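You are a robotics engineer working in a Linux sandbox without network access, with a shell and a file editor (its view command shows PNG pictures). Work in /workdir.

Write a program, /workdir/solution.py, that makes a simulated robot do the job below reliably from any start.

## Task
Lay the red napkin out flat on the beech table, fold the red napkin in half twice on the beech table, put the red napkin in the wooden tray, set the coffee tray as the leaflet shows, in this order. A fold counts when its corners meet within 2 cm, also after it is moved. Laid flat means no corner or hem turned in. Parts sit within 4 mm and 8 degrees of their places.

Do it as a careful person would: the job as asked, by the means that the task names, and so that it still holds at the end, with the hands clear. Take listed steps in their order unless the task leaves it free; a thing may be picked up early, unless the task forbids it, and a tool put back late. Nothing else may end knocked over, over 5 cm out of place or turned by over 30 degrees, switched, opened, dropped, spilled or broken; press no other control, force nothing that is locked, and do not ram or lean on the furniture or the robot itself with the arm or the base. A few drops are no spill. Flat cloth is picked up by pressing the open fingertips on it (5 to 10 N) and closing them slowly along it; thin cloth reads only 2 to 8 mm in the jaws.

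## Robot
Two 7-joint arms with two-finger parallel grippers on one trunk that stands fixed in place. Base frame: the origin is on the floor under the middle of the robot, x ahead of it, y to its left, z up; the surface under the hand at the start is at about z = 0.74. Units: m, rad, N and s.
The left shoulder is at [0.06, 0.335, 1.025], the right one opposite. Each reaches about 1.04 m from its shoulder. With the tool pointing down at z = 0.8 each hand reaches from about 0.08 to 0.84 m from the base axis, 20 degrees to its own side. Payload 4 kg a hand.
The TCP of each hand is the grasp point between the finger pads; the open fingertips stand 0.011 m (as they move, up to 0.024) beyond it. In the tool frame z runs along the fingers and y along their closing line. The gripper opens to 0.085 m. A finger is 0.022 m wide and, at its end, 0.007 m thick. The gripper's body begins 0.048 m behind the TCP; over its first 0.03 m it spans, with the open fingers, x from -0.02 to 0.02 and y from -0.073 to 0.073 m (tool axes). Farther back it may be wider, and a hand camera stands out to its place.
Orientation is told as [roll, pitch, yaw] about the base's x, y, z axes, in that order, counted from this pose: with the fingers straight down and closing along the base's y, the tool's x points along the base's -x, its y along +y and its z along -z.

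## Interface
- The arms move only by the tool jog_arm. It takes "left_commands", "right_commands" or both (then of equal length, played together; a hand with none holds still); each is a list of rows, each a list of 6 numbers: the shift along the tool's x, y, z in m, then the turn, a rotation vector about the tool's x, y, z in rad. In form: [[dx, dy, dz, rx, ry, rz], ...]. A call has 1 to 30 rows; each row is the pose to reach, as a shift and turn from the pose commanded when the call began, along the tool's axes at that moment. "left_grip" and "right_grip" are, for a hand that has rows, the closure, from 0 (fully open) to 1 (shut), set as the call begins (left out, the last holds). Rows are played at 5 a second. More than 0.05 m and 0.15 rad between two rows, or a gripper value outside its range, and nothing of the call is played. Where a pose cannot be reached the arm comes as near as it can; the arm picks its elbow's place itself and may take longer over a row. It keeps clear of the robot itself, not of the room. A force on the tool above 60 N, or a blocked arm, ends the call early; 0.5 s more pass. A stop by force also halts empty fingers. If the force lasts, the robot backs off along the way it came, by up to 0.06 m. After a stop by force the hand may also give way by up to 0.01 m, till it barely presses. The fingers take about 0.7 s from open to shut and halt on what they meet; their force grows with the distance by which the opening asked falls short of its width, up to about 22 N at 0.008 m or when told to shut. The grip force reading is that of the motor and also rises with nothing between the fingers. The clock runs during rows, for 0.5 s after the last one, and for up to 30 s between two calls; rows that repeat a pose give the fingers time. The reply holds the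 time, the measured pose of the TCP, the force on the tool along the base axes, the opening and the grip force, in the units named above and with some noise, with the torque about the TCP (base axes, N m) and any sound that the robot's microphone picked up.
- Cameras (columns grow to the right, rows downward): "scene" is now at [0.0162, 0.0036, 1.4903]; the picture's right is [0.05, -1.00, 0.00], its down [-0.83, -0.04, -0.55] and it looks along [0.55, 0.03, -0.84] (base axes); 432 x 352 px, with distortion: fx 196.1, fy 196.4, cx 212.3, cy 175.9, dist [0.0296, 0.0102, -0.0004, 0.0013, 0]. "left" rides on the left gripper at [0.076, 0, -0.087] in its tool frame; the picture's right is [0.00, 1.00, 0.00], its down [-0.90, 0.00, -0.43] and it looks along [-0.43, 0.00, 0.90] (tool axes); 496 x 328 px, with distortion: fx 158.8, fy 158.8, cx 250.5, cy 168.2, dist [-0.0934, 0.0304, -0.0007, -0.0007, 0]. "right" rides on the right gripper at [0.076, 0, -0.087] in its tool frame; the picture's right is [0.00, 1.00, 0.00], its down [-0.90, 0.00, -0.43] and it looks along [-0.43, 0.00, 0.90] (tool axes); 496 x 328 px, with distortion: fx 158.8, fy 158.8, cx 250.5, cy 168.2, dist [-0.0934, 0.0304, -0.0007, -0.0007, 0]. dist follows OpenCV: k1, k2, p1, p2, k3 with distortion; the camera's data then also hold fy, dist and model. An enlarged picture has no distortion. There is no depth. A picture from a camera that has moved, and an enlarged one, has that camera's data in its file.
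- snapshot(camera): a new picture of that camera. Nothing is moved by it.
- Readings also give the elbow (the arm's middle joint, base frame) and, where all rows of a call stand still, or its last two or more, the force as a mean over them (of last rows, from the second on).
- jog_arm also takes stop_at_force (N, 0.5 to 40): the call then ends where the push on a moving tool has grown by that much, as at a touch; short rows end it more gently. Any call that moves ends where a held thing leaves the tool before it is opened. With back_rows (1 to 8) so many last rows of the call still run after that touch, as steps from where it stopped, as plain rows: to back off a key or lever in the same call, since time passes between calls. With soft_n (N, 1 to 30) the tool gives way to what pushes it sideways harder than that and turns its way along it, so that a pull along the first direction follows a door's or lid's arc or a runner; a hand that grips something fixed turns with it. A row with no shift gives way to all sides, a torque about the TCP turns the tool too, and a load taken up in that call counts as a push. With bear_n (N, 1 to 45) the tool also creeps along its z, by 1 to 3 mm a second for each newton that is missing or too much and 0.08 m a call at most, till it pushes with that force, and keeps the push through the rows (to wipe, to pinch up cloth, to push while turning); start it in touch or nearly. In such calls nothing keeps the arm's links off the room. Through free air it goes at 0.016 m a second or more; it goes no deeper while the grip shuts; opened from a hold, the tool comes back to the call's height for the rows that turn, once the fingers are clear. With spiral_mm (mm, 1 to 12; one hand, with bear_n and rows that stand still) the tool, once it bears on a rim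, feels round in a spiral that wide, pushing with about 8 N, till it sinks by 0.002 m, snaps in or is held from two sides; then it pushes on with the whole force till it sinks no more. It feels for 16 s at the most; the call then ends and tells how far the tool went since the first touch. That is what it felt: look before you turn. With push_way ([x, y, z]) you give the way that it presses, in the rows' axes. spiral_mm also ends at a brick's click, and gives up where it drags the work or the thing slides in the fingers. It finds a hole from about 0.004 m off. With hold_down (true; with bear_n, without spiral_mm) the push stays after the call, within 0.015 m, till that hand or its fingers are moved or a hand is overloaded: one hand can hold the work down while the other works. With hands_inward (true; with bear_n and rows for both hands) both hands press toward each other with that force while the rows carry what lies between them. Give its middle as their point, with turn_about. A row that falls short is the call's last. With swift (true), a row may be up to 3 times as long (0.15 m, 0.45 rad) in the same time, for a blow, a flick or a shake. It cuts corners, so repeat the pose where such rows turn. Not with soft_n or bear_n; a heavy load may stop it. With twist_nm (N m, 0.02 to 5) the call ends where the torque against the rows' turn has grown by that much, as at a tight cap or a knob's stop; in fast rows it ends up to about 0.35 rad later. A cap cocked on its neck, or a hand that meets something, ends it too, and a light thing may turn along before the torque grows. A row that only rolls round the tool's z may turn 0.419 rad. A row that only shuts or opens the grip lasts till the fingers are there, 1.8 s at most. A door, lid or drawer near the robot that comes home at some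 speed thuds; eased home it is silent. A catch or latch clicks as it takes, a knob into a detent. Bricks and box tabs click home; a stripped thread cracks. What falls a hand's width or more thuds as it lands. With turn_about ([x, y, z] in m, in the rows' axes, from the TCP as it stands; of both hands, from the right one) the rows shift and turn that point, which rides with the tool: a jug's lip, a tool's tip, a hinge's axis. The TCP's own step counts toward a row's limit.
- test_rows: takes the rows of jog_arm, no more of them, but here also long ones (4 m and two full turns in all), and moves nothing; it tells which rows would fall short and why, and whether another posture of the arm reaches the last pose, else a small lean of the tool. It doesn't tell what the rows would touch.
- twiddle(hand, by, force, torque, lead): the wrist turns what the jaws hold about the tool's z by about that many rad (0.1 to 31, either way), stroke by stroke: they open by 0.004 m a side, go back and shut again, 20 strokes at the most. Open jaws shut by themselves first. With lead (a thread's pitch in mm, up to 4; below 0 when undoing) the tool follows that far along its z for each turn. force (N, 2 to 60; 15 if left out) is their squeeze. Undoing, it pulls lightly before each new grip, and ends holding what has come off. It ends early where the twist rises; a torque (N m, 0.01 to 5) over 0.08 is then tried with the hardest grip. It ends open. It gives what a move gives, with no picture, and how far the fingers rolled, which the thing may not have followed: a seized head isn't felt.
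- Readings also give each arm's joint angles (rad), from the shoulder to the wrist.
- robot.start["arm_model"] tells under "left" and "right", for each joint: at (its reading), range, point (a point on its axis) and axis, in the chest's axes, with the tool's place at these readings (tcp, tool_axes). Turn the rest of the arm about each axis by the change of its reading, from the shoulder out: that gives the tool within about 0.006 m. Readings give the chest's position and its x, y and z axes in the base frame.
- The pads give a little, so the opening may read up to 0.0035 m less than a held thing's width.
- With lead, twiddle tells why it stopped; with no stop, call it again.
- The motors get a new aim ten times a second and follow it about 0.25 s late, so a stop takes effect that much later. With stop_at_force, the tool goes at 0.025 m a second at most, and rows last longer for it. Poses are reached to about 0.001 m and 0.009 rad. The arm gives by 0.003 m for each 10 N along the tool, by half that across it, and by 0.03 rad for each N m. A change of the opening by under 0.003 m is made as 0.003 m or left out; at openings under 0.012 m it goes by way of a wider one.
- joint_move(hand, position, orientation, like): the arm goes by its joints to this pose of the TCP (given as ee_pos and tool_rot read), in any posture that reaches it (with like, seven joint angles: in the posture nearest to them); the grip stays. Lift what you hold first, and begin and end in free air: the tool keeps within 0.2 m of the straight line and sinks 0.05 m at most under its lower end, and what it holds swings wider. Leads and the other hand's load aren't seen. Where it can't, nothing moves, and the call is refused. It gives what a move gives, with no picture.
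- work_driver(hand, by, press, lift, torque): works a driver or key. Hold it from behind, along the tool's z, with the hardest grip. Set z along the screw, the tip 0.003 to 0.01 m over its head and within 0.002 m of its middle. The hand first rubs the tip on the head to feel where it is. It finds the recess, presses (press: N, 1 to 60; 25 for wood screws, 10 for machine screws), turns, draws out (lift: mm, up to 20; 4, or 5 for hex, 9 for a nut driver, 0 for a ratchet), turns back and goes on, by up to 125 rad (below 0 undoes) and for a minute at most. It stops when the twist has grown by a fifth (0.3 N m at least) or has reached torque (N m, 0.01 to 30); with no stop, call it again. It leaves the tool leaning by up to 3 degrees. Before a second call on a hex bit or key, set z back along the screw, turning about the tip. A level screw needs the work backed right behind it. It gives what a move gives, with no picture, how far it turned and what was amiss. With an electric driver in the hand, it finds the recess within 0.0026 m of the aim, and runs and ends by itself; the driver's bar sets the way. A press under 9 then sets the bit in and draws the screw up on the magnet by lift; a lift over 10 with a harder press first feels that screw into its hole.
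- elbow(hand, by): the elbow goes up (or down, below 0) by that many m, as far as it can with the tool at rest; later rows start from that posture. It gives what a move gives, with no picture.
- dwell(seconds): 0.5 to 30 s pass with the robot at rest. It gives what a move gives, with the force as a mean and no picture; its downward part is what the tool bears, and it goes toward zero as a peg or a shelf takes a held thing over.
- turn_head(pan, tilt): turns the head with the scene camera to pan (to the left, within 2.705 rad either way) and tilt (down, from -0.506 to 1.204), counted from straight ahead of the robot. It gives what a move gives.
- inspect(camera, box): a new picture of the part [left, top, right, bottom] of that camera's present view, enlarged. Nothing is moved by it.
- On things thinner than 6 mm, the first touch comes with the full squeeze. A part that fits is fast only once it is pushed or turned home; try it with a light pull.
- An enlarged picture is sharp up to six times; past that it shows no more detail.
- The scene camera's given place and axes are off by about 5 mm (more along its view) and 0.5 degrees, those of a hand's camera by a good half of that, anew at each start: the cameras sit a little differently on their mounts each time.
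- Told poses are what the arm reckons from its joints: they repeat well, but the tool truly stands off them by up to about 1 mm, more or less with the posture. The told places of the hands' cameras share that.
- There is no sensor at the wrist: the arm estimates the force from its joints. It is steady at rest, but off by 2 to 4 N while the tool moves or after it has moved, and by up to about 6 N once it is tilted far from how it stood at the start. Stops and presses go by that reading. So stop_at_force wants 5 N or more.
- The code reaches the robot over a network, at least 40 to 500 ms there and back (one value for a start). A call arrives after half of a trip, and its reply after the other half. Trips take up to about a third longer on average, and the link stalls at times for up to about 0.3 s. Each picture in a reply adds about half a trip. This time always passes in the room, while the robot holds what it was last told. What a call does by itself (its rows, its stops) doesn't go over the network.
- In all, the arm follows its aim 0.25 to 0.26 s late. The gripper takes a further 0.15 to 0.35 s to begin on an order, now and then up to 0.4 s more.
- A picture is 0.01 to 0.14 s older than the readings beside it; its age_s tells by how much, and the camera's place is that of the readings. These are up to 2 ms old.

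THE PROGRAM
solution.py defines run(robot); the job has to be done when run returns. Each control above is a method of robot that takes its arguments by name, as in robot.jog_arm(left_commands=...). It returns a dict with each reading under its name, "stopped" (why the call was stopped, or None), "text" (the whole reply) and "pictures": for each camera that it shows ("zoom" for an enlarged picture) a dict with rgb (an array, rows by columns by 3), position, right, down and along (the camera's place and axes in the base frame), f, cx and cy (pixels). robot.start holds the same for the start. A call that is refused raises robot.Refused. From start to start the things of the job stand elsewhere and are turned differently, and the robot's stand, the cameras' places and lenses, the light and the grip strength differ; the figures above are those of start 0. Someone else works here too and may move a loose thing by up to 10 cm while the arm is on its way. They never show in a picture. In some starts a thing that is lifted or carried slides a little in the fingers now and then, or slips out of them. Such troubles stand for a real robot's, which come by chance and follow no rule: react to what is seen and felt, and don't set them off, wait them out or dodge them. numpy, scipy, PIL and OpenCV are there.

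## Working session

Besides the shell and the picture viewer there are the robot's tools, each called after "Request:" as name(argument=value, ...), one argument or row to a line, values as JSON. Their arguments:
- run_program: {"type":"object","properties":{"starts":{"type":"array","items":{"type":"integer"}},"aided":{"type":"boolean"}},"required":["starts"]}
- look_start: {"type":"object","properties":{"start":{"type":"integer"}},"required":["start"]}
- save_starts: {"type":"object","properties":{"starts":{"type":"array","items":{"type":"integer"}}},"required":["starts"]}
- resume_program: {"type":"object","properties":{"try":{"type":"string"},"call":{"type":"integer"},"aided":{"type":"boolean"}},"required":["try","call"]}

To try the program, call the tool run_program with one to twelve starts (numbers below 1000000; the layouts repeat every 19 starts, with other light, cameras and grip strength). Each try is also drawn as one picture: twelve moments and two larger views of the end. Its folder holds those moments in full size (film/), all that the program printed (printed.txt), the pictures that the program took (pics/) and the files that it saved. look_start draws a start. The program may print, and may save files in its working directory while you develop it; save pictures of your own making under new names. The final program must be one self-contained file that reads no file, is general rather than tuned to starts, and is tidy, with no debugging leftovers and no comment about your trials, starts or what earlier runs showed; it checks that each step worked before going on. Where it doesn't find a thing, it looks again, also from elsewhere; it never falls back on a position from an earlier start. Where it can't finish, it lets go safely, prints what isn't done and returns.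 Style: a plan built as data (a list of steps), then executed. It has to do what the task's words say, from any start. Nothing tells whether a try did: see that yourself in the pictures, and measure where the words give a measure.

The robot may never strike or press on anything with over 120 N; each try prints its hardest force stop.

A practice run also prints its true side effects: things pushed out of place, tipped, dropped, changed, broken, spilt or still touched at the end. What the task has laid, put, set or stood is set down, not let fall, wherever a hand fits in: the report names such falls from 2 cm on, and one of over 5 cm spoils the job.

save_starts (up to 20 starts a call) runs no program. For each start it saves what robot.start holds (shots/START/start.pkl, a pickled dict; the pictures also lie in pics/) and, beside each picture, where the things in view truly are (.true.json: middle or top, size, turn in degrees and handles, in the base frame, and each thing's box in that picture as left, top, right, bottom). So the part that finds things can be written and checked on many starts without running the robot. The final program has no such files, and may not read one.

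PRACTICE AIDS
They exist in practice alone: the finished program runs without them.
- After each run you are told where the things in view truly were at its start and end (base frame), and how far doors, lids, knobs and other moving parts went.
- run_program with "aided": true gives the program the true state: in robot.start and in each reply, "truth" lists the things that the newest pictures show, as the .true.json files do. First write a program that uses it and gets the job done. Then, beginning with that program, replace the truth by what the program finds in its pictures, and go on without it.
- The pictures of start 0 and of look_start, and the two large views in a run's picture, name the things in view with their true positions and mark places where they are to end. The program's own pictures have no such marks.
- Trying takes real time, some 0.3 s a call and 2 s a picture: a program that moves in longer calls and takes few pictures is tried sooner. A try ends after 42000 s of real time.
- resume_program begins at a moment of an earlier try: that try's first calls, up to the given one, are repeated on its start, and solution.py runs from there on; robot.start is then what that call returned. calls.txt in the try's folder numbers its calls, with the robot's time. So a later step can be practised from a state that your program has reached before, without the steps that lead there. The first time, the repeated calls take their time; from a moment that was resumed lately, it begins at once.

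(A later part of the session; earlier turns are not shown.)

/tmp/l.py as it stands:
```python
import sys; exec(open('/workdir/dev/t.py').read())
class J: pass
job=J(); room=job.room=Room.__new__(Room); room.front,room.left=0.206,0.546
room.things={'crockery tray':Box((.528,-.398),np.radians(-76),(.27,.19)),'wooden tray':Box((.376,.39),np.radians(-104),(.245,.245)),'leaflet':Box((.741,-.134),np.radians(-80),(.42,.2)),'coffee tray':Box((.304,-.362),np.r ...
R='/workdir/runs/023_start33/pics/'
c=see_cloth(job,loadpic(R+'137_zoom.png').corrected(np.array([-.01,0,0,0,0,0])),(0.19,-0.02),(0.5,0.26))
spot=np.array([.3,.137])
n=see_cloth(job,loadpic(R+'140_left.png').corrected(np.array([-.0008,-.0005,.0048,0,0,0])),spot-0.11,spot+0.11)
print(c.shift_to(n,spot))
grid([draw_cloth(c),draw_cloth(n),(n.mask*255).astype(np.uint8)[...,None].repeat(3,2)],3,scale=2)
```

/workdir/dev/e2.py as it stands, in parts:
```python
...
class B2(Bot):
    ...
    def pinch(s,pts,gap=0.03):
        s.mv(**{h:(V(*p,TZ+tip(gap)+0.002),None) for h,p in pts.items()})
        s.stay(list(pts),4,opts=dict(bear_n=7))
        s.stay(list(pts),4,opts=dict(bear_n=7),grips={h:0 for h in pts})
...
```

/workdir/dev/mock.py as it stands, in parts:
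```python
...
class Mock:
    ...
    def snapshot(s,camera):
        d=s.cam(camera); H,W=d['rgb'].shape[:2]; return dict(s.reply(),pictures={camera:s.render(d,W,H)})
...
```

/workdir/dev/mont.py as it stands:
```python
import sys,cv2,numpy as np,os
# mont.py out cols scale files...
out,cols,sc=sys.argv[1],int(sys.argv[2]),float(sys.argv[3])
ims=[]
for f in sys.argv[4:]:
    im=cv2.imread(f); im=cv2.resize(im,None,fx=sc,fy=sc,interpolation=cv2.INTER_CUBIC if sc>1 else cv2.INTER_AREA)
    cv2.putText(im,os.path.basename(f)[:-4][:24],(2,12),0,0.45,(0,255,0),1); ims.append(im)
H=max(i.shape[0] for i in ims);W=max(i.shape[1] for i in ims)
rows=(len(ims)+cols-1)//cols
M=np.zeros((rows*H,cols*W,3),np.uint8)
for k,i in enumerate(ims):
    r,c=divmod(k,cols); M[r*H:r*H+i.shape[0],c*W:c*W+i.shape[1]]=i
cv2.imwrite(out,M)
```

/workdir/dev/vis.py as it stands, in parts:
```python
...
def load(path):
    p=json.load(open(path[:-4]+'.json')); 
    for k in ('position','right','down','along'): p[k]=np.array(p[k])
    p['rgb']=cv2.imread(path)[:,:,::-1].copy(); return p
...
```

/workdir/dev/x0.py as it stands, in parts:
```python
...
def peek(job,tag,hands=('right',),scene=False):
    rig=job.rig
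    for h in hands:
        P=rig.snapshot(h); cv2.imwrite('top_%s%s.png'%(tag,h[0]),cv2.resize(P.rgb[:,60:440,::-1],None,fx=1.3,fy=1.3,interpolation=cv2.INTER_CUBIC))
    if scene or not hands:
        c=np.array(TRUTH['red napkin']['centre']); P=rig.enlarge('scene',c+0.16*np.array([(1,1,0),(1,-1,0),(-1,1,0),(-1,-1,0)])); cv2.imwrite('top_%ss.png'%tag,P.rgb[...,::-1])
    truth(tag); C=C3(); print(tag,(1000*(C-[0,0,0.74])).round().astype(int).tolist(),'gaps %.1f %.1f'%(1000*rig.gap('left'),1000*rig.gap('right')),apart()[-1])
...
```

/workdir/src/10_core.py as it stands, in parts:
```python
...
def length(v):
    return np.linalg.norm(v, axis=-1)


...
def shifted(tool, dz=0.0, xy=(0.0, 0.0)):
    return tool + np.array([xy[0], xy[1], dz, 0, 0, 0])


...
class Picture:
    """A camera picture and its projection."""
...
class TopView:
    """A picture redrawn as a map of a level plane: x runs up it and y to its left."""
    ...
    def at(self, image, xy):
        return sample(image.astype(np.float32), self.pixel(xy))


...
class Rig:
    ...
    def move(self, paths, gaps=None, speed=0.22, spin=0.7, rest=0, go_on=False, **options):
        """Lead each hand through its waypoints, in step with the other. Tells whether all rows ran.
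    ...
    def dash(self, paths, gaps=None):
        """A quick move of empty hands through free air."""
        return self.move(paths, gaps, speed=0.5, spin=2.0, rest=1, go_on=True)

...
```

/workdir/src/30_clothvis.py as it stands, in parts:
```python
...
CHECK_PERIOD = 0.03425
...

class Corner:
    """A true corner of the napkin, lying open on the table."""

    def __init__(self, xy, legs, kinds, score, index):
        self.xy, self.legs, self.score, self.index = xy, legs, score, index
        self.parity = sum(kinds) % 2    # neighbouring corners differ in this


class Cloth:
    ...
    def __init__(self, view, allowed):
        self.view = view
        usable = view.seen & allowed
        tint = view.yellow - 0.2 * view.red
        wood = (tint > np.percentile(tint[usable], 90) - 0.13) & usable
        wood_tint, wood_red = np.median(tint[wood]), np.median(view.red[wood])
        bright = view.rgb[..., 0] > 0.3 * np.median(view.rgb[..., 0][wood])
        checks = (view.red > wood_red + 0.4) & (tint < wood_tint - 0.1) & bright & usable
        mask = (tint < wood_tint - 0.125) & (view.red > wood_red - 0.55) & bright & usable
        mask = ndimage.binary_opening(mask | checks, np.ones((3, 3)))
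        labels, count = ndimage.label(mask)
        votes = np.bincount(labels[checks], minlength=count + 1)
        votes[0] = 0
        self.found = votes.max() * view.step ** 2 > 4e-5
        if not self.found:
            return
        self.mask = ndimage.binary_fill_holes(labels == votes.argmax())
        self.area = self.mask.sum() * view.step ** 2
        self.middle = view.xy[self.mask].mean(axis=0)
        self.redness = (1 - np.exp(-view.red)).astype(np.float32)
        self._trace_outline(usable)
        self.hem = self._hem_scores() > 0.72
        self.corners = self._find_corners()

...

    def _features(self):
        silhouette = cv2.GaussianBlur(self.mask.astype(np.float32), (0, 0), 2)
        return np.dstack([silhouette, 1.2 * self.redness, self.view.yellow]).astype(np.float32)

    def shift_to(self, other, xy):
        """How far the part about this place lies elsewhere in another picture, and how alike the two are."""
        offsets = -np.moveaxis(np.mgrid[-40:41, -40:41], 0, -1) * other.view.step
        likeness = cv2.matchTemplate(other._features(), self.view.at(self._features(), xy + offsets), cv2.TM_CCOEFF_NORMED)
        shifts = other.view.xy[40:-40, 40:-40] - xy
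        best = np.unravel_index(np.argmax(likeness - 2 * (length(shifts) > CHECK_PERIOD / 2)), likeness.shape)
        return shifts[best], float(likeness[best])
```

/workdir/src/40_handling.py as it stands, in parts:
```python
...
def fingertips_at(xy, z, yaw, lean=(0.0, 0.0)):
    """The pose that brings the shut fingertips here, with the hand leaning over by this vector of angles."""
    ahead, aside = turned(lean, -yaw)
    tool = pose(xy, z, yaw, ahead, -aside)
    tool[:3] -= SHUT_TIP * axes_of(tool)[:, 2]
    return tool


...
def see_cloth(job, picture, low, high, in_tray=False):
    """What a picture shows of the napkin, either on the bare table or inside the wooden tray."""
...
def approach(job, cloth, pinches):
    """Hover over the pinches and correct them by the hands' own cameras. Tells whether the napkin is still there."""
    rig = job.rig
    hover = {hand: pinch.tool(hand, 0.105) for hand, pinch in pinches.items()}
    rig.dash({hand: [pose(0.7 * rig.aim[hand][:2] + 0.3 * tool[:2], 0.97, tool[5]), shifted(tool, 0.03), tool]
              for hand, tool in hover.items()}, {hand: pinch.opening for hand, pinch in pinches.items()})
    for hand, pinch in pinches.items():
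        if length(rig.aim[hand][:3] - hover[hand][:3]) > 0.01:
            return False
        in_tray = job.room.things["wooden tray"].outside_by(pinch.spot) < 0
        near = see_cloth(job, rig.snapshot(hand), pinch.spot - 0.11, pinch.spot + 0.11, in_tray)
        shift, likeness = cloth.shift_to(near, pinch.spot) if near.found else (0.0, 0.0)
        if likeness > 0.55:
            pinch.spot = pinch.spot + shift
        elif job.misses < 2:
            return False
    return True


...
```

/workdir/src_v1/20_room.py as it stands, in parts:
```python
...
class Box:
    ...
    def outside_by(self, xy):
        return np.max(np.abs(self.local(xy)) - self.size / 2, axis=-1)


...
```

```bash
cd /workdir && python3 - <<'E'
def sub(path,old,new,count=1):
    s=open(path).read(); assert s.count(old)>=1,(path,old); open(path,'w').write(s.replace(old,new,count))
s=open('src/30_clothvis.py').read()
a=s.index('    def _features(self):')
s=s[:a]+'''    def shift_to(self, view, xy):
        """How far the part about this place lies elsewhere in another top view, and how alike the two are."""
        patch = xy - np.moveaxis(np.mgrid[-40:41, -40:41], 0, -1) * view.step
        likeness = sum(weight * cv2.matchTemplate(theirs, self.view.at(ours, patch), cv2.TM_CCOEFF_NORMED)
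                       for weight, ours, theirs in zip((0.3, 0.7), cloth_tones(self.view), cloth_tones(view)))
        shifts = view.xy[40:-40, 40:-40] - xy
        best = np.unravel_index(np.argmax(likeness - 2 * (length(shifts) > CHECK_PERIOD / 2)), likeness.shape)
        return shifts[best], float(likeness[best])
'''
s=s.replace('''class Corner:''','''def cloth_tones(view):
    """The redness that shows the checks, and the tint that tells wood from cloth."""
    return (1 - np.exp(-view.red)).astype(np.float32), np.clip(view.yellow - 0.2 * view.red, -0.4, 0.8).astype(np.float32)


class Corner:''').replace('''        tint = view.yellow - 0.2 * view.red
''','''        self.redness, tint = cloth_tones(view)
''').replace('''        self.redness = (1 - np.exp(-view.red)).astype(np.float32)
''','')
open('src/30_clothvis.py','w').write(s)
sub('src/40_handling.py','''        in_tray = job.room.things["wooden tray"].outside_by(pinch.spot) < 0
        near = see_cloth(job, rig.snapshot(hand), pinch.spot - 0.11, pinch.spot + 0.11, in_tray)
        shift, likeness = cloth.shift_to(near, pinch.spot) if near.found else (0.0, 0.0)
        if likeness > 0.55:''','''        shift, likeness = cloth.shift_to(TopView(rig.snapshot(hand), pinch.spot - 0.07, pinch.spot + 0.07), pinch.spot)
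        if likeness > 0.52:''')
E
sed -i 's/^n=see_cloth.*/n=TopView(loadpic(R+"140_left.png").corrected(np.array([-.0008,-.0005,.0048,0,0,0])),spot-.07,spot+.07)/; /^grid/d' /tmp/l.py; python3 /tmp/l.py
cat > /tmp/g.py <<'E'
import sys; exec(open('/workdir/dev/t.py').read())
out=[]
for d in sorted(glob.glob('/workdir/shots/*'),key=lambda d:int(d.split('/')[-1])):
    st=pickle.load(open(d+'/start.pkl','rb')); P=Picture(st['pictures']['scene'])
    v=TopView(P,(0.27,-0.2),(0.6,0.2),0.002); r,t=cloth_tones(v)
    wood=(t>np.percentile(t,90)-0.13); wt,wr=np.median(t[wood]),np.median(v.red[wood]); br=v.rgb[...,0]>0.3*np.median(v.rgb[...,0][wood])
    ch=(v.red>wr+0.4)&(t<wt-0.1)&br
    if ch.sum()<3: continue
    nb=ndimage.binary_dilation(ch,iterations=5)&br&(v.red<wr-0.1)
    if nb.sum(): out.append((int(d.split('/')[-1]),round(float(wt-np.median(t[nb])),2),int(np.median(v.rgb[...,0][wood]))))
print(out)
E
python3 /tmp/g.py
cat > dev/x1.py <<'E'
def drag(job,xy,way,force,tag):
    rig=job.rig; h='left'
    rig.dash({h:fingertips_at(xy,0.80,np.pi)},{h:0.0}); rig.move({h:fingertips_at(xy,0.750,np.pi)},speed=0.12)
    rig.move({h:[rig.aim[h]]*4+[shifted(rig.aim[h],xy=way)]},speed=0.03,rest=1,bear_n=force); peek(job,tag+'a',(h,))
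    rig.move({h:shifted(rig.aim[h],0.11)},speed=0.15); peek(job,tag+'b',(h,))
def body(job):
    rig=job.rig
    drag(job,np.array([0.352,0.09]),0.018*Y,5,'A')
    drag(job,np.array([0.31,0.10]),0.012*Y,5,'B')
    drag(job,np.array([0.352,0.10]),-0.012*Y,5,'C')
E
cat dev/x0.py dev/x1.py > /tmp/x.py; dev/mk.sh /tmp/x.py
```

```text
(array([-0.001, -0.003]), 0.9596129655838013)
[(0, 0.37, 116), (1, 0.24, 177), (3, 0.21, 156), (4, 0.25, 173), (5, 0.25, 168), (7, 0.23, 168), (8, 0.21, 159), (9, 0.24, 181), (10, 0.28, 172), (11, 0.22, 180), (12, 0.25, 186), (13, 0.24, 161), (14, 0.25, 194), (15, 0.31, 140), (16, 0.31, 165), (17, 0.33, 118), (18, 0.27, 174)]
```

Request:
resume_program(
  try="023_start33",
  call=104,
  aided=true,
)

```text
start 33: the program ran to its end; ended at 192 s after 19 calls; force stops 0; side effects: guest basket was pushed out of place; picture: runs/024_start33/film.png
truly, at the start (base frame, m): red napkin middle [0.363, -0.114, 0.758], its own corners [[0.373, -0.104, 0.741], [0.487, -0.116, 0.742], [0.338, -0.164, 0.773], [0.219, -0.091, 0.741]], 27% lying open; beech table top [0.6, -0.07, 0.74], turned -90.0 degrees; wooden tray inside top [0.376, 0.291, 0.745], turned -103.0 degrees; copper coffee tray middle [0.303, -0.367, 0.745], turned -84.0 degrees; coffee saucer middle [0.543, -0.323, 0.754], turned -75.0 degrees; small water tumbler middle [0.443, -0.32, 0.78], turned -75.0 degrees; brass sweet dish middle [0.468, -0.398, 0.757], turned -75.0 degrees; lemon cologne bottle middle [0.502, -0.451, 0.784], turned -75.0 degrees; guest cup middle [0.618, -0.442, 0.772], turned -17.0 degrees; domed dish lid middle [0.498, -0.513, 0.767], turned -75.0 degrees; crockery tray middle [0.526, -0.402, 0.744], turned -75.0 degrees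; coffee tray leaflet middle [0.737, -0.135, 0.873], turned -81.0 degrees; wooden tray middle [0.376, 0.291, 0.754], turned -103.0 degrees
truly, at the end (base frame, m): red napkin middle [0.348, 0.08, 0.743], its own corners [[0.285, 0.14, 0.748], [0.287, 0.148, 0.743], [0.285, 0.164, 0.742], [0.286, 0.162, 0.741]], 27% lying open; beech table top [0.6, -0.07, 0.74], turned -90.0 degrees; wooden tray inside top [0.375, 0.388, 0.745], turned -103.0 degrees; copper coffee tray middle [0.303, -0.367, 0.745], turned -84.0 degrees; coffee saucer middle [0.543, -0.323, 0.754], turned -75.0 degrees; small water tumbler middle [0.443, -0.32, 0.78], turned -75.0 degrees; brass sweet dish middle [0.468, -0.398, 0.757], turned -75.0 degrees; lemon cologne bottle middle [0.502, -0.451, 0.784], turned -75.0 degrees; guest cup middle [0.618, -0.442, 0.772], turned -17.0 degrees; domed dish lid middle [0.498, -0.513, 0.767], turned -75.0 degrees; crockery tray middle [0.526, -0.402, 0.744], turned -75.0 degrees; wooden tray middle [0.375, 0.388, 0.754], turned -103.0 degrees; coffee tray leaflet middle [0.737, -0.135, 0.873], turned -81.0 degrees
Aa [[283, 128, 8], [285, 138, 3], [283, 154, 2], [283, 153, 1]] gaps 0.0 20.1 25
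Ab [[283, 128, 8], [285, 138, 3], [283, 154, 2], [283, 153, 1]] gaps 0.0 20.1 25
Ba [[284, 141, 6], [287, 148, 5], [285, 164, 3], [285, 162, 1]] gaps 0.0 20.1 23
Bb [[285, 140, 8], [287, 148, 3], [285, 164, 2], [286, 162, 1]] gaps 0.0 20.1 23
Ca [[285, 140, 8], [287, 148, 3], [285, 164, 2], [286, 162, 1]] gaps 0.0 20.1 23
Cb [[285, 140, 8], [287, 148, 3], [285, 164, 2], [286, 162, 1]] gaps 0.0 20.1 23
```

```bash
cd /workdir && grep -E "^#" runs/024_start33/log.txt | grep -v snapshot | cut -c1-150; R=runs/024_start33; python3 dev/mont.py /tmp/m0.png 3 1.0 $R/top_Aal.png $R/top_Abl.png $R/top_Bal.png $R/top_Bbl.png $R/top_Cal.png $R/top_Cbl.png
```

```text
#2 jog_ 2 {'swift': True,'left_grip': 1.0} t 174.6  L [.352,.09,.824] [0,0,-3.14] F[1.0,0,2.0] gap 0.0 q[.7,.5,.1,2.0,0,.6,-.7]
#3 jog_ 3 {} t 175.7  L [.352,.089,.774] [0,0,-3.14] F[-1.0,0,2.0] gap 0.0 q[.7,.6,0,2.1,0,.4,-.6]
#4 jog_ 8 {'bear_n': 5} t 177.9  L [.352,.108,.769] [0,0,-3.14] F[-2.0,0,2.0] gap 0.0 q[.7,.6,0,2.1,0,.4,-.6]
#6 jog_ 4 {} t 180.1  L [.352,.108,.878] [0,0,-3.14] F[0,0,-1.0] gap 0.0 q[.7,.4,.1,2.0,0,.8,-.6]
#8 jog_ 2 {'swift': True,'left_grip': 1.0} t 181.2  L [.309,.101,.823] [0,0,-3.14] F[0,-1.0,2.0] gap 0.0 q[.8,.4,0,2.2,0,.5,-.7]
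#9 jog_ 3 {} t 182.5  L [.31,.1,.773] [0,0,-3.14] F[-2.0,0,.0] gap 0.0 q[.8,.6,0,2.2,0,.4,-.7]
#10 jog_ 7 {'bear_n': 5} t 184.4  L [.31,.112,.767] [0,0,-3.14] F[-1.0,-1.0,4.0] gap 0.0 q[.7,.6,0,2.2,0,.3,-.7]
#12 jog_ 4 {} t 185.9  L [.31,.112,.877] [0,0,-3.14] F[0,1.0,.0] gap 0.0 q[.7,.3,0,2.1,0,.7,-.7]
#14 jog_ 2 {'swift': True,'left_grip': 1.0} t 187.2  L [.351,.1,.823] [0,0,3.14] F[1.0,1.0,1.0] gap 0.0 q[.7,.5,0,2.1,0,.6,-.6]
#15 jog_ 3 {} t 188.5  L [.352,.1,.774] [0,0,3.14] F[1.0,2.0,3.0] gap 0.0 q[.7,.6,0,2.1,0,.4,-.6]
#16 jog_ 7 {'bear_n': 5} t 190.4  L [.351,.088,.77] [0,0,3.14] F[1.0,1.0,1.0] gap 0.0 q[.7,.6,0,2.1,0,.4,-.6]
#18 jog_ 4 {} t 191.9  L [.351,.088,.881] [0,0,3.14] F[-1.0,0,-.0] gap 0.0 q[.7,.4,0,2.0,0,.8,-.7]
```

```bash
cd /workdir && for d in runs/016_start*; do if grep -q "STEP fold2" $d/log.txt; then echo $d $(cat $d/printed.txt); grep -E "STEP fold1" -A60 $d/log.txt | grep -E "^TRUE|STEP|_grip': 1.0|reach" | cut -c1-130 | awk '/STEP fold2/{print; exit} {print}' | sed -E 's/jog_.*t [0-9.]+//' ; fi; done | head -70
```

```text
runs/016_start21 flat 274 0.99; fold1 [2, 7]; fold2 (0.072, 0.008) True 23; time up
STEP fold1
TRUE 13 0.53 0.75 [[.288,.15,.741],[.284,-.145,.741],[.285,-.147,.741],[.29,.143,.748]] [2,7,288,290,295,297]
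     ['left hand out of reach,approached as far as the arm can: row 7 (row 7: the arm would meet the other arm; short by 0.012 m a
TRUE 14 0.53 0.75 [[.288,.15,.741],[.284,-.145,.741],[.285,-.147,.741],[.29,.143,.748]] [2,7,288,290,295,297]
#168   L [.418,-.001,.766] [.01,-.04,3.12] F[-2.0,-2.0,11.0] gap 0
TRUE hang 0.06 0.918 [[.299,.007,.756],[.285,-.004,.772],[.282,-.005,.775],[.287,.016,.776]] [3,15,17,20,20,21]
TRUE hang 0.07 0.92 [[.299,-.174,.76],[.286,-.181,.778],[.283,-.181,.782],[.287,-.163,.778]] [3,14,16,17,18,18]
TRUE hang 0.23 0.781 [[.298,-.073,.744],[.286,-.06,.741],[.283,-.059,.742],[.287,-.052,.741]] [3,8,8,17,20,23]
TRUE 15 0.26 0.761 [[.298,-.073,.744],[.285,-.06,.741],[.283,-.059,.742],[.287,-.052,.741]] [2,8,8,18,20,23]
STEP fold2 (0.072,.008,10)
runs/016_start25 flat 108 0.96; the first fold is not true; flat 265 0.99; fold1 [3, 8]; fold2 (0.064, 0.016) True 49; time up
STEP fold1
TRUE 14 0.51 0.755 [[.291,.21,.743],[.289,.207,.741],[.284,-.089,.741],[.289,-.082,.753]] [3,8,289,292,296,299]
#147   L [.409,.058,.766] [0,-.04,3.11] F[1.0,2.0,9.0] gap 0.0072 
TRUE hang 0.07 0.919 [[.29,.063,.773],[.298,.063,.767],[.317,.054,.741],[.299,.04,.779]] [8,21,22,23,24,28]
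TRUE hang 0.07 0.924 [[.281,-.131,.78],[.289,-.131,.775],[.31,-.144,.746],[.289,-.158,.788]] [7,24,25,26,28,31]
TRUE hang 0.26 0.779 [[.288,-.025,.741],[.297,-.035,.742],[.315,-.066,.741],[.295,-.028,.757]] [7,7,13,35,42,49]
TRUE 15 0.29 0.767 [[.288,-.025,.741],[.296,-.035,.742],[.315,-.066,.741],[.294,-.028,.756]] [6,7,12,36,43,49]
STEP fold2 (0.064,.016,10)
runs/016_start28 flat 167 0.96; fold1 [13, 28]; fold2 (0.072, 0.0245) False 51; square 35; tray 29;
STEP fold1
TRUE 09 0.52 0.754 [[.268,.19,.751],[.284,-.099,.741],[.285,-.086,.744],[.295,.2,.741]] [13,28,276,286,289,299]
#112   L [.405,.052,.766] [0,-.04,-3.1] F[1.0,0,11.0] gap 0.0047 q
TRUE hang 0.08 0.919 [[.271,.053,.788],[.279,.037,.775],[.274,.03,.794],[.313,.069,.769]] [8,17,23,44,46,55]
TRUE hang 0.08 0.921 [[.279,-.142,.79],[.289,-.162,.78],[.283,-.166,.8],[.323,-.143,.771]] [7,22,24,38,44,46]
TRUE hang 0.23 0.782 [[.274,-.011,.741],[.285,-.029,.742],[.281,-.015,.745],[.323,-.027,.742]] [8,14,21,38,43,51]
     ['left hand out of reach,approached as far as the arm can: row 3 (row 3: the arm would meet the other arm; short by 0.036 m a
TRUE 10 0.26 0.766 [[.274,-.011,.741],[.286,-.029,.742],[.282,-.015,.745],[.323,-.026,.742]] [8,14,21,37,42,51]
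STEP fold2 (0.072,.0245,10)
runs/016_start31 flat 238 0.97; fold1 [6, 18]; fold2 (0.072, 0.0245) True 74; square 76; tray 75; the wooden tray is not to be seen; time up
STEP fold1
TRUE 11 0.47 0.754 [[.288,-.084,.741],[.282,-.085,.747],[.285,.204,.741],[.303,.205,.741]] [6,18,288,289,289,290]
#135   L [.403,.051,.766] [0,-.04,3.12] F[0,0,12.0] gap 0.0046 q[.
TRUE hang 0.09 0.918 [[.301,.059,.774],[.295,.045,.776],[.26,.058,.815],[.312,.058,.775]] [11,15,21,37,41,51]
TRUE hang 0.09 0.921 [[.297,-.128,.781],[.289,-.146,.783],[.256,-.117,.81],[.309,-.13,.776]] [12,19,25,42,43,54]
TRUE hang 0.24 0.781 [[.291,-.025,.742],[.286,-.023,.749],[.247,.038,.741],[.284,-.002,.746]] [5,21,24,54,72,76]
     ['left hand out of reach,approached as far as the arm can: row 2 (row 2: the arm would meet the other arm; short by 0.021 m a
TRUE 12 0.27 0.763 [[.29,-.024,.742],[.286,-.022,.748],[.248,.037,.741],[.285,-.002,.746]] [4,20,22,53,70,74]
STEP fold2 (0.072,.0245,10)
runs/016_start34 flat 198 0.97; fold1 [2, 6]; fold2 (0.072, 0.008) True 19; square 18; tray 29;
STEP fold1
TRUE 10 0.51 0.752 [[.283,-.093,.75],[.283,-.091,.741],[.281,.203,.741],[.287,.2,.742]] [2,6,291,293,294,296]
#125   L [.407,.053,.766] [0,-.05,-3.13] F[0,-3.0,9.0] gap 0.0039 
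TRUE hang 0.11 0.917 [[.295,.025,.778],[.296,.034,.773],[.287,.046,.769],[.297,.051,.773]] [9,11,15,17,22,26]
TRUE hang 0.1 0.92 [[.305,-.163,.784],[.307,-.154,.778],[.29,-.154,.773],[.299,-.151,.776]] [8,9,9,13,17,17]
TRUE hang 0.22 0.78 [[.291,-.032,.75],[.299,-.032,.742],[.283,-.03,.741],[.283,-.021,.741]] [8,8,8,13,16,19]
TRUE 11 0.25 0.763 [[.29,-.032,.749],[.298,-.033,.742],[.283,-.031,.741],[.283,-.021,.741]] [7,8,9,13,15,19]
STEP fold2 (0.072,.008,10)
```

```bash
cd /workdir; ls; wc -l src/*.py dev/*.py; ls runs | tail -30
```

```text
__pycache__
dev
old
pics
runs
shots
solution.py
src
src_v1
start0
   347 src/10_core.py
   127 src/20_room.py
   182 src/30_clothvis.py
   113 src/35_job.py
   156 src/40_handling.py
   277 src/42_flatten.py
   142 src/45_fold.py
   234 src/50_partvis.py
   334 src/55_coffee.py
    81 dev/base.py
    42 dev/cal.py
     9 dev/cs.py
    25 dev/cyc.py
    14 dev/draw.py
   120 dev/e2.py
    10 dev/e3.py
    45 dev/e4.py
    88 dev/e5.py
    80 dev/e6.py
    73 dev/e7.py
    78 dev/e8body.py
    10 dev/ec.py
    40 dev/fg.py
    24 dev/ik.py
     8 dev/k.py
    31 dev/k2.py
    27 dev/lk.py
     4 dev/m.py
    68 dev/mock.py
    13 dev/mont.py
    19 dev/n1.py
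    13 dev/near.py
    28 dev/pb.py
    24 dev/puck.py
    32 dev/rg.py
    21 dev/t.py
    24 dev/tg.py
    15 dev/tops.py
    11 dev/tp.py
    12 dev/tp2.py
     8 dev/tp3.py
    28 dev/vis.py
    71 dev/wrap.py
    51 dev/wrapc.py
    22 dev/x0.py
    10 dev/x1.py
    18 dev/zs.py
  3209 total
015_start103
015_start104
015_start105
015_start106
015_start109
015_start111
015_start95
015_start97
015_start98
015_start99
016_start19
016_start21
016_start22
016_start23
016_start25
016_start26
016_start28
016_start30
016_start31
016_start33
016_start34
016_start37
017_start33
018_start33
019_start33
020_start33
021_start33
022_start33
023_start33
024_start33
```

```bash
cd /workdir; cat src/10_core.py
```

```text
"""Flatten, fold and put away the napkin, then set the coffee tray as its leaflet shows."""
import copy
import itertools
import re

import cv2
import numpy as np
from scipy import ndimage
from scipy.optimize import least_squares
from scipy.spatial.transform import Rotation

HANDS = ("left", "right")
SIDE = {"left": 1.0, "right": -1.0}
TABLE_Z = 0.74
FULL_GAP = 0.085
WRIST_BACK = 0.31        # from the TCP to the wrist's bend
WRIST_NEAREST = 0.262    # the elbow folds no further than this wrist-to-shoulder distance
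WRIST_FARTHEST = 0.69
POSTURE = [-0.3, 0.58, -0.8, 1.45, 0.45, 1.35, 1.9]         # the joints of either arm over the table
POSTURE_PLAY = [1.3, 0.58, 1.25, 1.5, 1.5, 1.3, np.inf]
FINGERS_DOWN = np.diag([-1.0, 1.0, -1.0])
# An open finger's end and its inner edge as the hand's camera sees them: from, to, and the way off the finger.
FINGER_EDGES = [((0.011, 0.0437, 0.008), (0.011, 0.0477, 0.008), (0, 0, 1)),
                ((-0.011, 0.0427, -0.014), (-0.011, 0.0427, 0.004), (0, -1, 0))]


class StepFailed(Exception):
    """A step that could not be brought off."""


# ---------------------------------------------------------------- geometry

def unit(angle):
    return np.array([np.cos(angle), np.sin(angle)])


def heading(v):
    return float(np.arctan2(v[1], v[0]))


def length(v):
    return np.linalg.norm(v, axis=-1)


def direction(v):
    return np.asarray(v, float) / length(v)


def turned(v, angle):
    c, s = np.cos(angle), np.sin(angle)
    return np.asarray(v, float) @ np.array([[c, s], [-s, c]])


def wrap(angle, period=2 * np.pi):
    return (angle + period / 2) % period - period / 2


def at_height(xy, z):
    xy = np.asarray(xy, float)
    return np.concatenate([xy, np.broadcast_to(z, xy.shape[:-1])[..., None]], axis=-1)


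def pose(xy, z, yaw, pitch=0.0, roll=0.0):
    """A tool pose. The yaw is not wrapped: it also tells which way the wrist is wound."""
    return np.array([xy[0], xy[1], z, roll, pitch, yaw], float)


def axes_of(tool):
    """The tool's x, y and z axes, as a matrix's columns."""
    (cr, cp, cy), (sr, sp, sy) = np.cos(tool[3:]).tolist(), np.sin(tool[3:]).tolist()
    return np.array([[-cy * cp, cy * sp * sr - sy * cr, -cy * sp * cr - sy * sr],
                     [-sy * cp, sy * sp * sr + cy * cr, cy * sr - sy * sp * cr],
                     [sp, cp * sr, -cp * cr]])


def pose_from(position, axes, near_yaw):
    angles = Rotation.from_matrix(axes @ FINGERS_DOWN).as_euler("xyz")
    return np.array([*position, *angles[:2], near_yaw + wrap(angles[2] - near_yaw)])


def shifted(tool, dz=0.0, xy=(0.0, 0.0)):
    return tool + np.array([xy[0], xy[1], dz, 0, 0, 0])


def fingertip(gap):
    """How far the fingertips stand beyond the TCP at this opening."""
    return float(np.interp(gap, [0, 0.03, 0.05, 0.07, FULL_GAP], [0.0245, 0.0235, 0.0215, 0.0165, 0.011]))


def wrist_of(tool):
    return tool[:3] - WRIST_BACK * axes_of(tool)[:, 2]


def wrist_reach(hand, tool):
    """Distance from the shoulder to the wrist."""
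    return float(length(wrist_of(tool) - [0.06, 0.335 * SIDE[hand], 1.025]))


def middle_yaw(hand, xy):
    """The tool's yaw that leaves the last joint most room, with the wrist over this place."""
    bearing = np.arctan2(SIDE[hand] * xy[1] - 0.335, xy[0] - 0.06)
    return SIDE[hand] * (2.75 + max(1.1 * bearing, -0.9))


def yaw_allowed(hand, tool):
    """Whether the last joint stays clear of its ends."""
    return abs(tool[5] - middle_yaw(hand, wrist_of(tool))) < 2.45 + 0.5 * abs(tool[3])


def beyond_reach(hand, tool):
    reach = wrist_reach(hand, tool)
    return max(WRIST_NEAREST - reach, reach - WRIST_FARTHEST, 0.0)


def leaned_into_reach(hand, tool):
    """The pose, pitched about the jaws' closing line as little as the arm's reach asks for."""
    if not beyond_reach(hand, tool):
        return tool.copy()
    options = [tool + np.array([0, 0, 0, 0, lean, 0]) for lean in sorted(np.linspace(-0.3, 0.3, 21), key=abs)]
    return min(options, key=lambda option: beyond_reach(hand, option))


def lattice(moves, reach):
    """All sums of the moves, each taken from -reach to reach times."""
    counts = np.indices([2 * reach + 1] * len(moves)).reshape(len(moves), -1).T - reach
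    return counts @ moves


# ---------------------------------------------------------------- pictures

class Picture:
    """A camera picture and its projection."""

    def __init__(self, data):
        self.rgb = data["rgb"]
        self.position = np.array(data["position"], float)
        self.axes = np.array([data["right"], data["down"], data["along"]], float)
        self.focal = np.array([data["f"], data.get("fy", data["f"])], float)
        self.centre = np.array([data["cx"], data["cy"]], float)
        self.dist = data.get("dist")

    def corrected(self, error):
        """The picture with its camera shifted and turned by this much, along the camera's own axes."""
        picture = copy.copy(self)
        picture.position = self.position + error[:3] @ self.axes
        picture.axes = Rotation.from_rotvec(error[3:]).as_matrix().T @ self.axes
        return picture

    def project(self, points):
        local = (np.asarray(points, float) - self.position) @ self.axes.T
        depth = np.maximum(local[..., 2], 1e-3)
        x, y = local[..., 0] / depth, local[..., 1] / depth
        if self.dist is not None:
            k1, k2, p1, p2, k3 = self.dist
            r = x * x + y * y
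            gain = 1 + r * (k1 + r * (k2 + r * k3))
            x, y = (x * gain + 2 * p1 * x * y + p2 * (r + 2 * x * x),
                    y * gain + p1 * (r + 2 * y * y) + 2 * p2 * x * y)
        return np.stack([x, y], axis=-1) * self.focal + self.centre

    def holds(self, pixels):
        rows, columns = self.rgb.shape[:2]
        return np.all((pixels >= 0) & (pixels <= [columns - 1, rows - 1]), axis=-1)


def sample(image, pixels):
    """The image, interpolated at an array of (column, row) places."""
    flat = np.asarray(pixels, np.float32).reshape(-1, 2)
    grid = np.concatenate([flat, np.zeros((-len(flat) % 1024, 2), np.float32)]).reshape(-1, 1024, 2)
    values = cv2.remap(image, grid, None, cv2.INTER_LINEAR, borderMode=cv2.BORDER_REPLICATE)
    return values.reshape(-1, *image.shape[2:])[:len(flat)].reshape(np.shape(pixels)[:-1] + image.shape[2:])


class TopView:
    """A picture redrawn as a map of a level plane: x runs up it and y to its left."""

    def __init__(self, picture, low, high, step=0.001, z=TABLE_Z + 0.002):
        self.high, self.step = np.array(high, float), step
        rows, columns = np.round((self.high - low) / step).astype(int)
        self.xy = self.place(np.stack(np.meshgrid(np.arange(columns), np.arange(rows)), axis=-1))
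        pixels = picture.project(at_height(self.xy, z))
        self.seen = picture.holds(pixels)
        self.rgb = cv2.GaussianBlur(sample(picture.rgb, pixels).astype(np.float32), (0, 0), 0.7) + 4
        self.red = np.log(self.rgb[..., 0] / self.rgb[..., 1])
        self.yellow = np.log(self.rgb[..., 1] / self.rgb[..., 2])

    def place(self, pixels):
        return self.high - np.asarray(pixels, float)[..., ::-1] * self.step

    def pixel(self, xy):
        return ((self.high - xy) / self.step)[..., ::-1]

    def at(self, image, xy):
        return sample(image.astype(np.float32), self.pixel(xy))


def correlation(a, b):
    a, b = np.ravel(a) - np.mean(a), np.ravel(b) - np.mean(b)
    return float(a @ b / (length(a) * length(b) + 1e-9))


# ---------------------------------------------------------------- the robot

class Rig:
    """The arms and cameras, worked by absolute poses in the base frame."""

    def __init__(self, robot):
        self.robot = robot
        self.reply = robot.start
        self.aim = {hand: pose((0, 0), 0, 0) for hand in HANDS}
        self.resync()
        self.lens = {}
        self.camera_error = {name: np.zeros(6) for name in (*HANDS, "scene")}

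    def resync(self):
        for hand in HANDS:
            angles = self.reply[hand + "_joint angles"]
            bearing = np.arctan2(SIDE[hand] * self.reply[hand + "_ee_pos"][1] - 0.335,
                                 self.reply[hand + "_ee_pos"][0] - 0.06)
            self.aim[hand][5] = SIDE[hand] * (2.9 + 1.1 * bearing - angles[6])
            self.aim[hand] = self.measured(hand)

    def measured(self, hand):
        tool = np.array(list(self.reply[hand + "_ee_pos"]) + list(self.reply[hand + "_tool_rot"]), float)
        tool[5] = self.aim[hand][5] + wrap(tool[5] - self.aim[hand][5])
        return tool

    def gap(self, hand):
        return self.reply[hand + "_finger_gap"]

    def force(self, hand):
        return np.array(self.reply[hand + "_contact_force"])

    def move(self, paths, gaps=None, speed=0.22, spin=0.7, rest=0, go_on=False, **options):
        """Lead each hand through its waypoints, in step with the other. Tells whether all rows ran.

        With go_on, the move is carried on if a held thing leaves a hand on the way.
        """
        paths = {hand: np.atleast_2d(path) for hand, path in paths.items()}
        rows = {hand: [self.aim[hand]] for hand in paths}
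        for leg in range(len(next(iter(paths.values())))):
            steps = {hand: paths[hand][leg] - rows[hand][-1] for hand in paths}
            seconds = max(max(length(d[:3]) / speed, length(d[3:]) / spin) for d in steps.values())
            count = max(1, int(np.ceil(5 * seconds - 1e-6)))
            for hand in paths:
                rows[hand] += [rows[hand][-1] + steps[hand] * (i + 1) / count for i in range(count)]
        rows = {hand: np.array(r[1:] + r[-1:] * rest) for hand, r in rows.items()}
        if speed > 0.24 or spin > 0.72:
            options["swift"] = True
        while len(next(iter(rows.values()))):
            count = min(self._rows_that_fit(hand, r) for hand, r in rows.items())
            if not self._play({hand: r[:count] for hand, r in rows.items()}, gaps or {}, options):
                lost = re.search(r"row (\d+).*left the tool", self.reply["stopped"] or "")
                if not (lost and go_on):
                    return False
                left_over = {hand: r[min(int(lost[1]), len(r) - 1):] for hand, r in rows.items()}
                return self.move(left_over, None, speed, spin, go_on=True, **options)
            rows, gaps = {hand: r[count:] for hand, r in rows.items()}, None
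        return True

    def _rows_that_fit(self, hand, rows):
        too_far = np.flatnonzero(length(rows[:30, 3:] - self.aim[hand][3:]) > 3.0)
        return too_far[0] if len(too_far) else min(30, len(rows))

    def _play(self, rows, gaps, options):
        call = dict(options)
        for hand, tools in rows.items():
            origin, frame = self.aim[hand][:3], axes_of(self.aim[hand])
            call[hand + "_commands"] = [
                [*map(float, (tool[:3] - origin) @ frame),
                 *map(float, Rotation.from_matrix(frame.T @ axes_of(tool)).as_rotvec())] for tool in tools]
            if hand in gaps:
                call[hand + "_grip"] = float(np.clip(1 - gaps[hand] / FULL_GAP, 0, 1))
        self.reply = self.robot.jog_arm(**call)
        cut_short = bool(self.reply["stopped"]) or "out of reach" in self.reply["text"]
        for hand, tools in rows.items():
            self.aim[hand] = tools[-1].copy()
            off = self.measured(hand) - self.aim[hand]
            if cut_short or "bear_n" in options or length(off[:3]) > 0.004 or length(off[3:]) > 0.03:
                self.aim[hand] = self.measured(hand)
        return not cut_short

    def dash(self, paths, gaps=None):
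        """A quick move of empty hands through free air."""
        return self.move(paths, gaps, speed=0.5, spin=2.0, rest=1, go_on=True)

    def stay(self, hands, gap=None, rows=1, **options):
        """Stand still, to work the fingers or to press."""
        gaps = None if gap is None else dict.fromkeys(hands, gap)
        return self.move({hand: self.aim[hand] for hand in hands}, gaps, rest=rows - 1, **options)

    def wound_up(self, hand):
        """Whether the arm has strayed into a posture that leaves its joints little room."""
        return np.any(np.abs(np.subtract(self.reply[hand + "_joint angles"], POSTURE)) > POSTURE_PLAY)

    def repose(self, hand, tool):
        """Go by the joints to this pose, in the arm's usual posture. Tells whether there was a way."""
        try:
            self.reply = self.robot.joint_move(hand=hand, position=[float(v) for v in tool[:3]],
                                               orientation=[float(wrap(v)) for v in tool[3:]], like=POSTURE)
        except self.robot.Refused:
            return False
        self.resync()
        return True

    def snapshot(self, camera):
        picture = Picture(self.robot.snapshot(camera=camera)["pictures"][camera]).corrected(self.camera_error[camera])
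        self.lens[camera] = picture, self._mount(camera)
        return picture

    def _mount(self, camera):
        tool = self.measured(camera) if camera in HANDS else np.zeros(6)
        return tool[:3], axes_of(tool)

    def enlarge(self, camera, points):
        """An enlarged picture that holds these points."""
        if camera not in self.lens:
            self.snapshot(camera)
        lens, (origin_then, axes_then) = self.lens[camera]
        origin, axes = self._mount(camera)
        pixels = lens.project(origin_then + (points - origin) @ axes @ axes_then.T)
        size = np.array(lens.rgb.shape[1::-1])
        low = np.clip(np.floor(pixels.min(axis=0)) - 2, 0, size - 20)
        high = np.clip(np.ceil(pixels.max(axis=0)) + 2, low + 20, size)
        reply = self.robot.inspect(camera=camera, box=[int(v) for v in (*low, *high)])
        return Picture(reply["pictures"]["zoom"]).corrected(self.camera_error[camera])

    def gauge_by_fingers(self, hand):
        """Learn how a hand's camera sits on its mount from where it shows the open fingers' edges."""
        picture, tool = self.snapshot(hand), self.measured(hand)
        red = np.log(cv2.GaussianBlur(picture.rgb[..., 0].astype(np.float32), (0, 0), 0.6) + 40)
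        edges = [(np.linspace(first, last, 6) * (1, side, 1), 0.0008 * np.array(outward) * (1, side, 1))
                 for first, last, outward in FINGER_EDGES for side in (1, -1)]
        inner, outer = (tool[:3] + np.concatenate([points + sense * outward for points, outward in edges]) @ axes_of(tool).T
                        for sense in (-1, 1))
        error = np.zeros(3)
        for step, reach in ((0.001, 12), (0.00025, 4)):
            errors = error + lattice(np.eye(3) * step, reach)
            dark, light = (sample(red, picture.project(points - (errors @ picture.axes)[:, None]))
                           for points in (inner, outer))
            scores = np.sqrt(np.maximum(light - dark, 0)).mean(axis=1)
            error = errors[np.argmax(scores)]
        if scores.max() > 0.5 and length(error[:2]) < 0.008:
            self.camera_error[hand][:3] += error

    def level_head(self):
        self.reply = self.robot.turn_head(pan=0.0, tilt=1.0)
```

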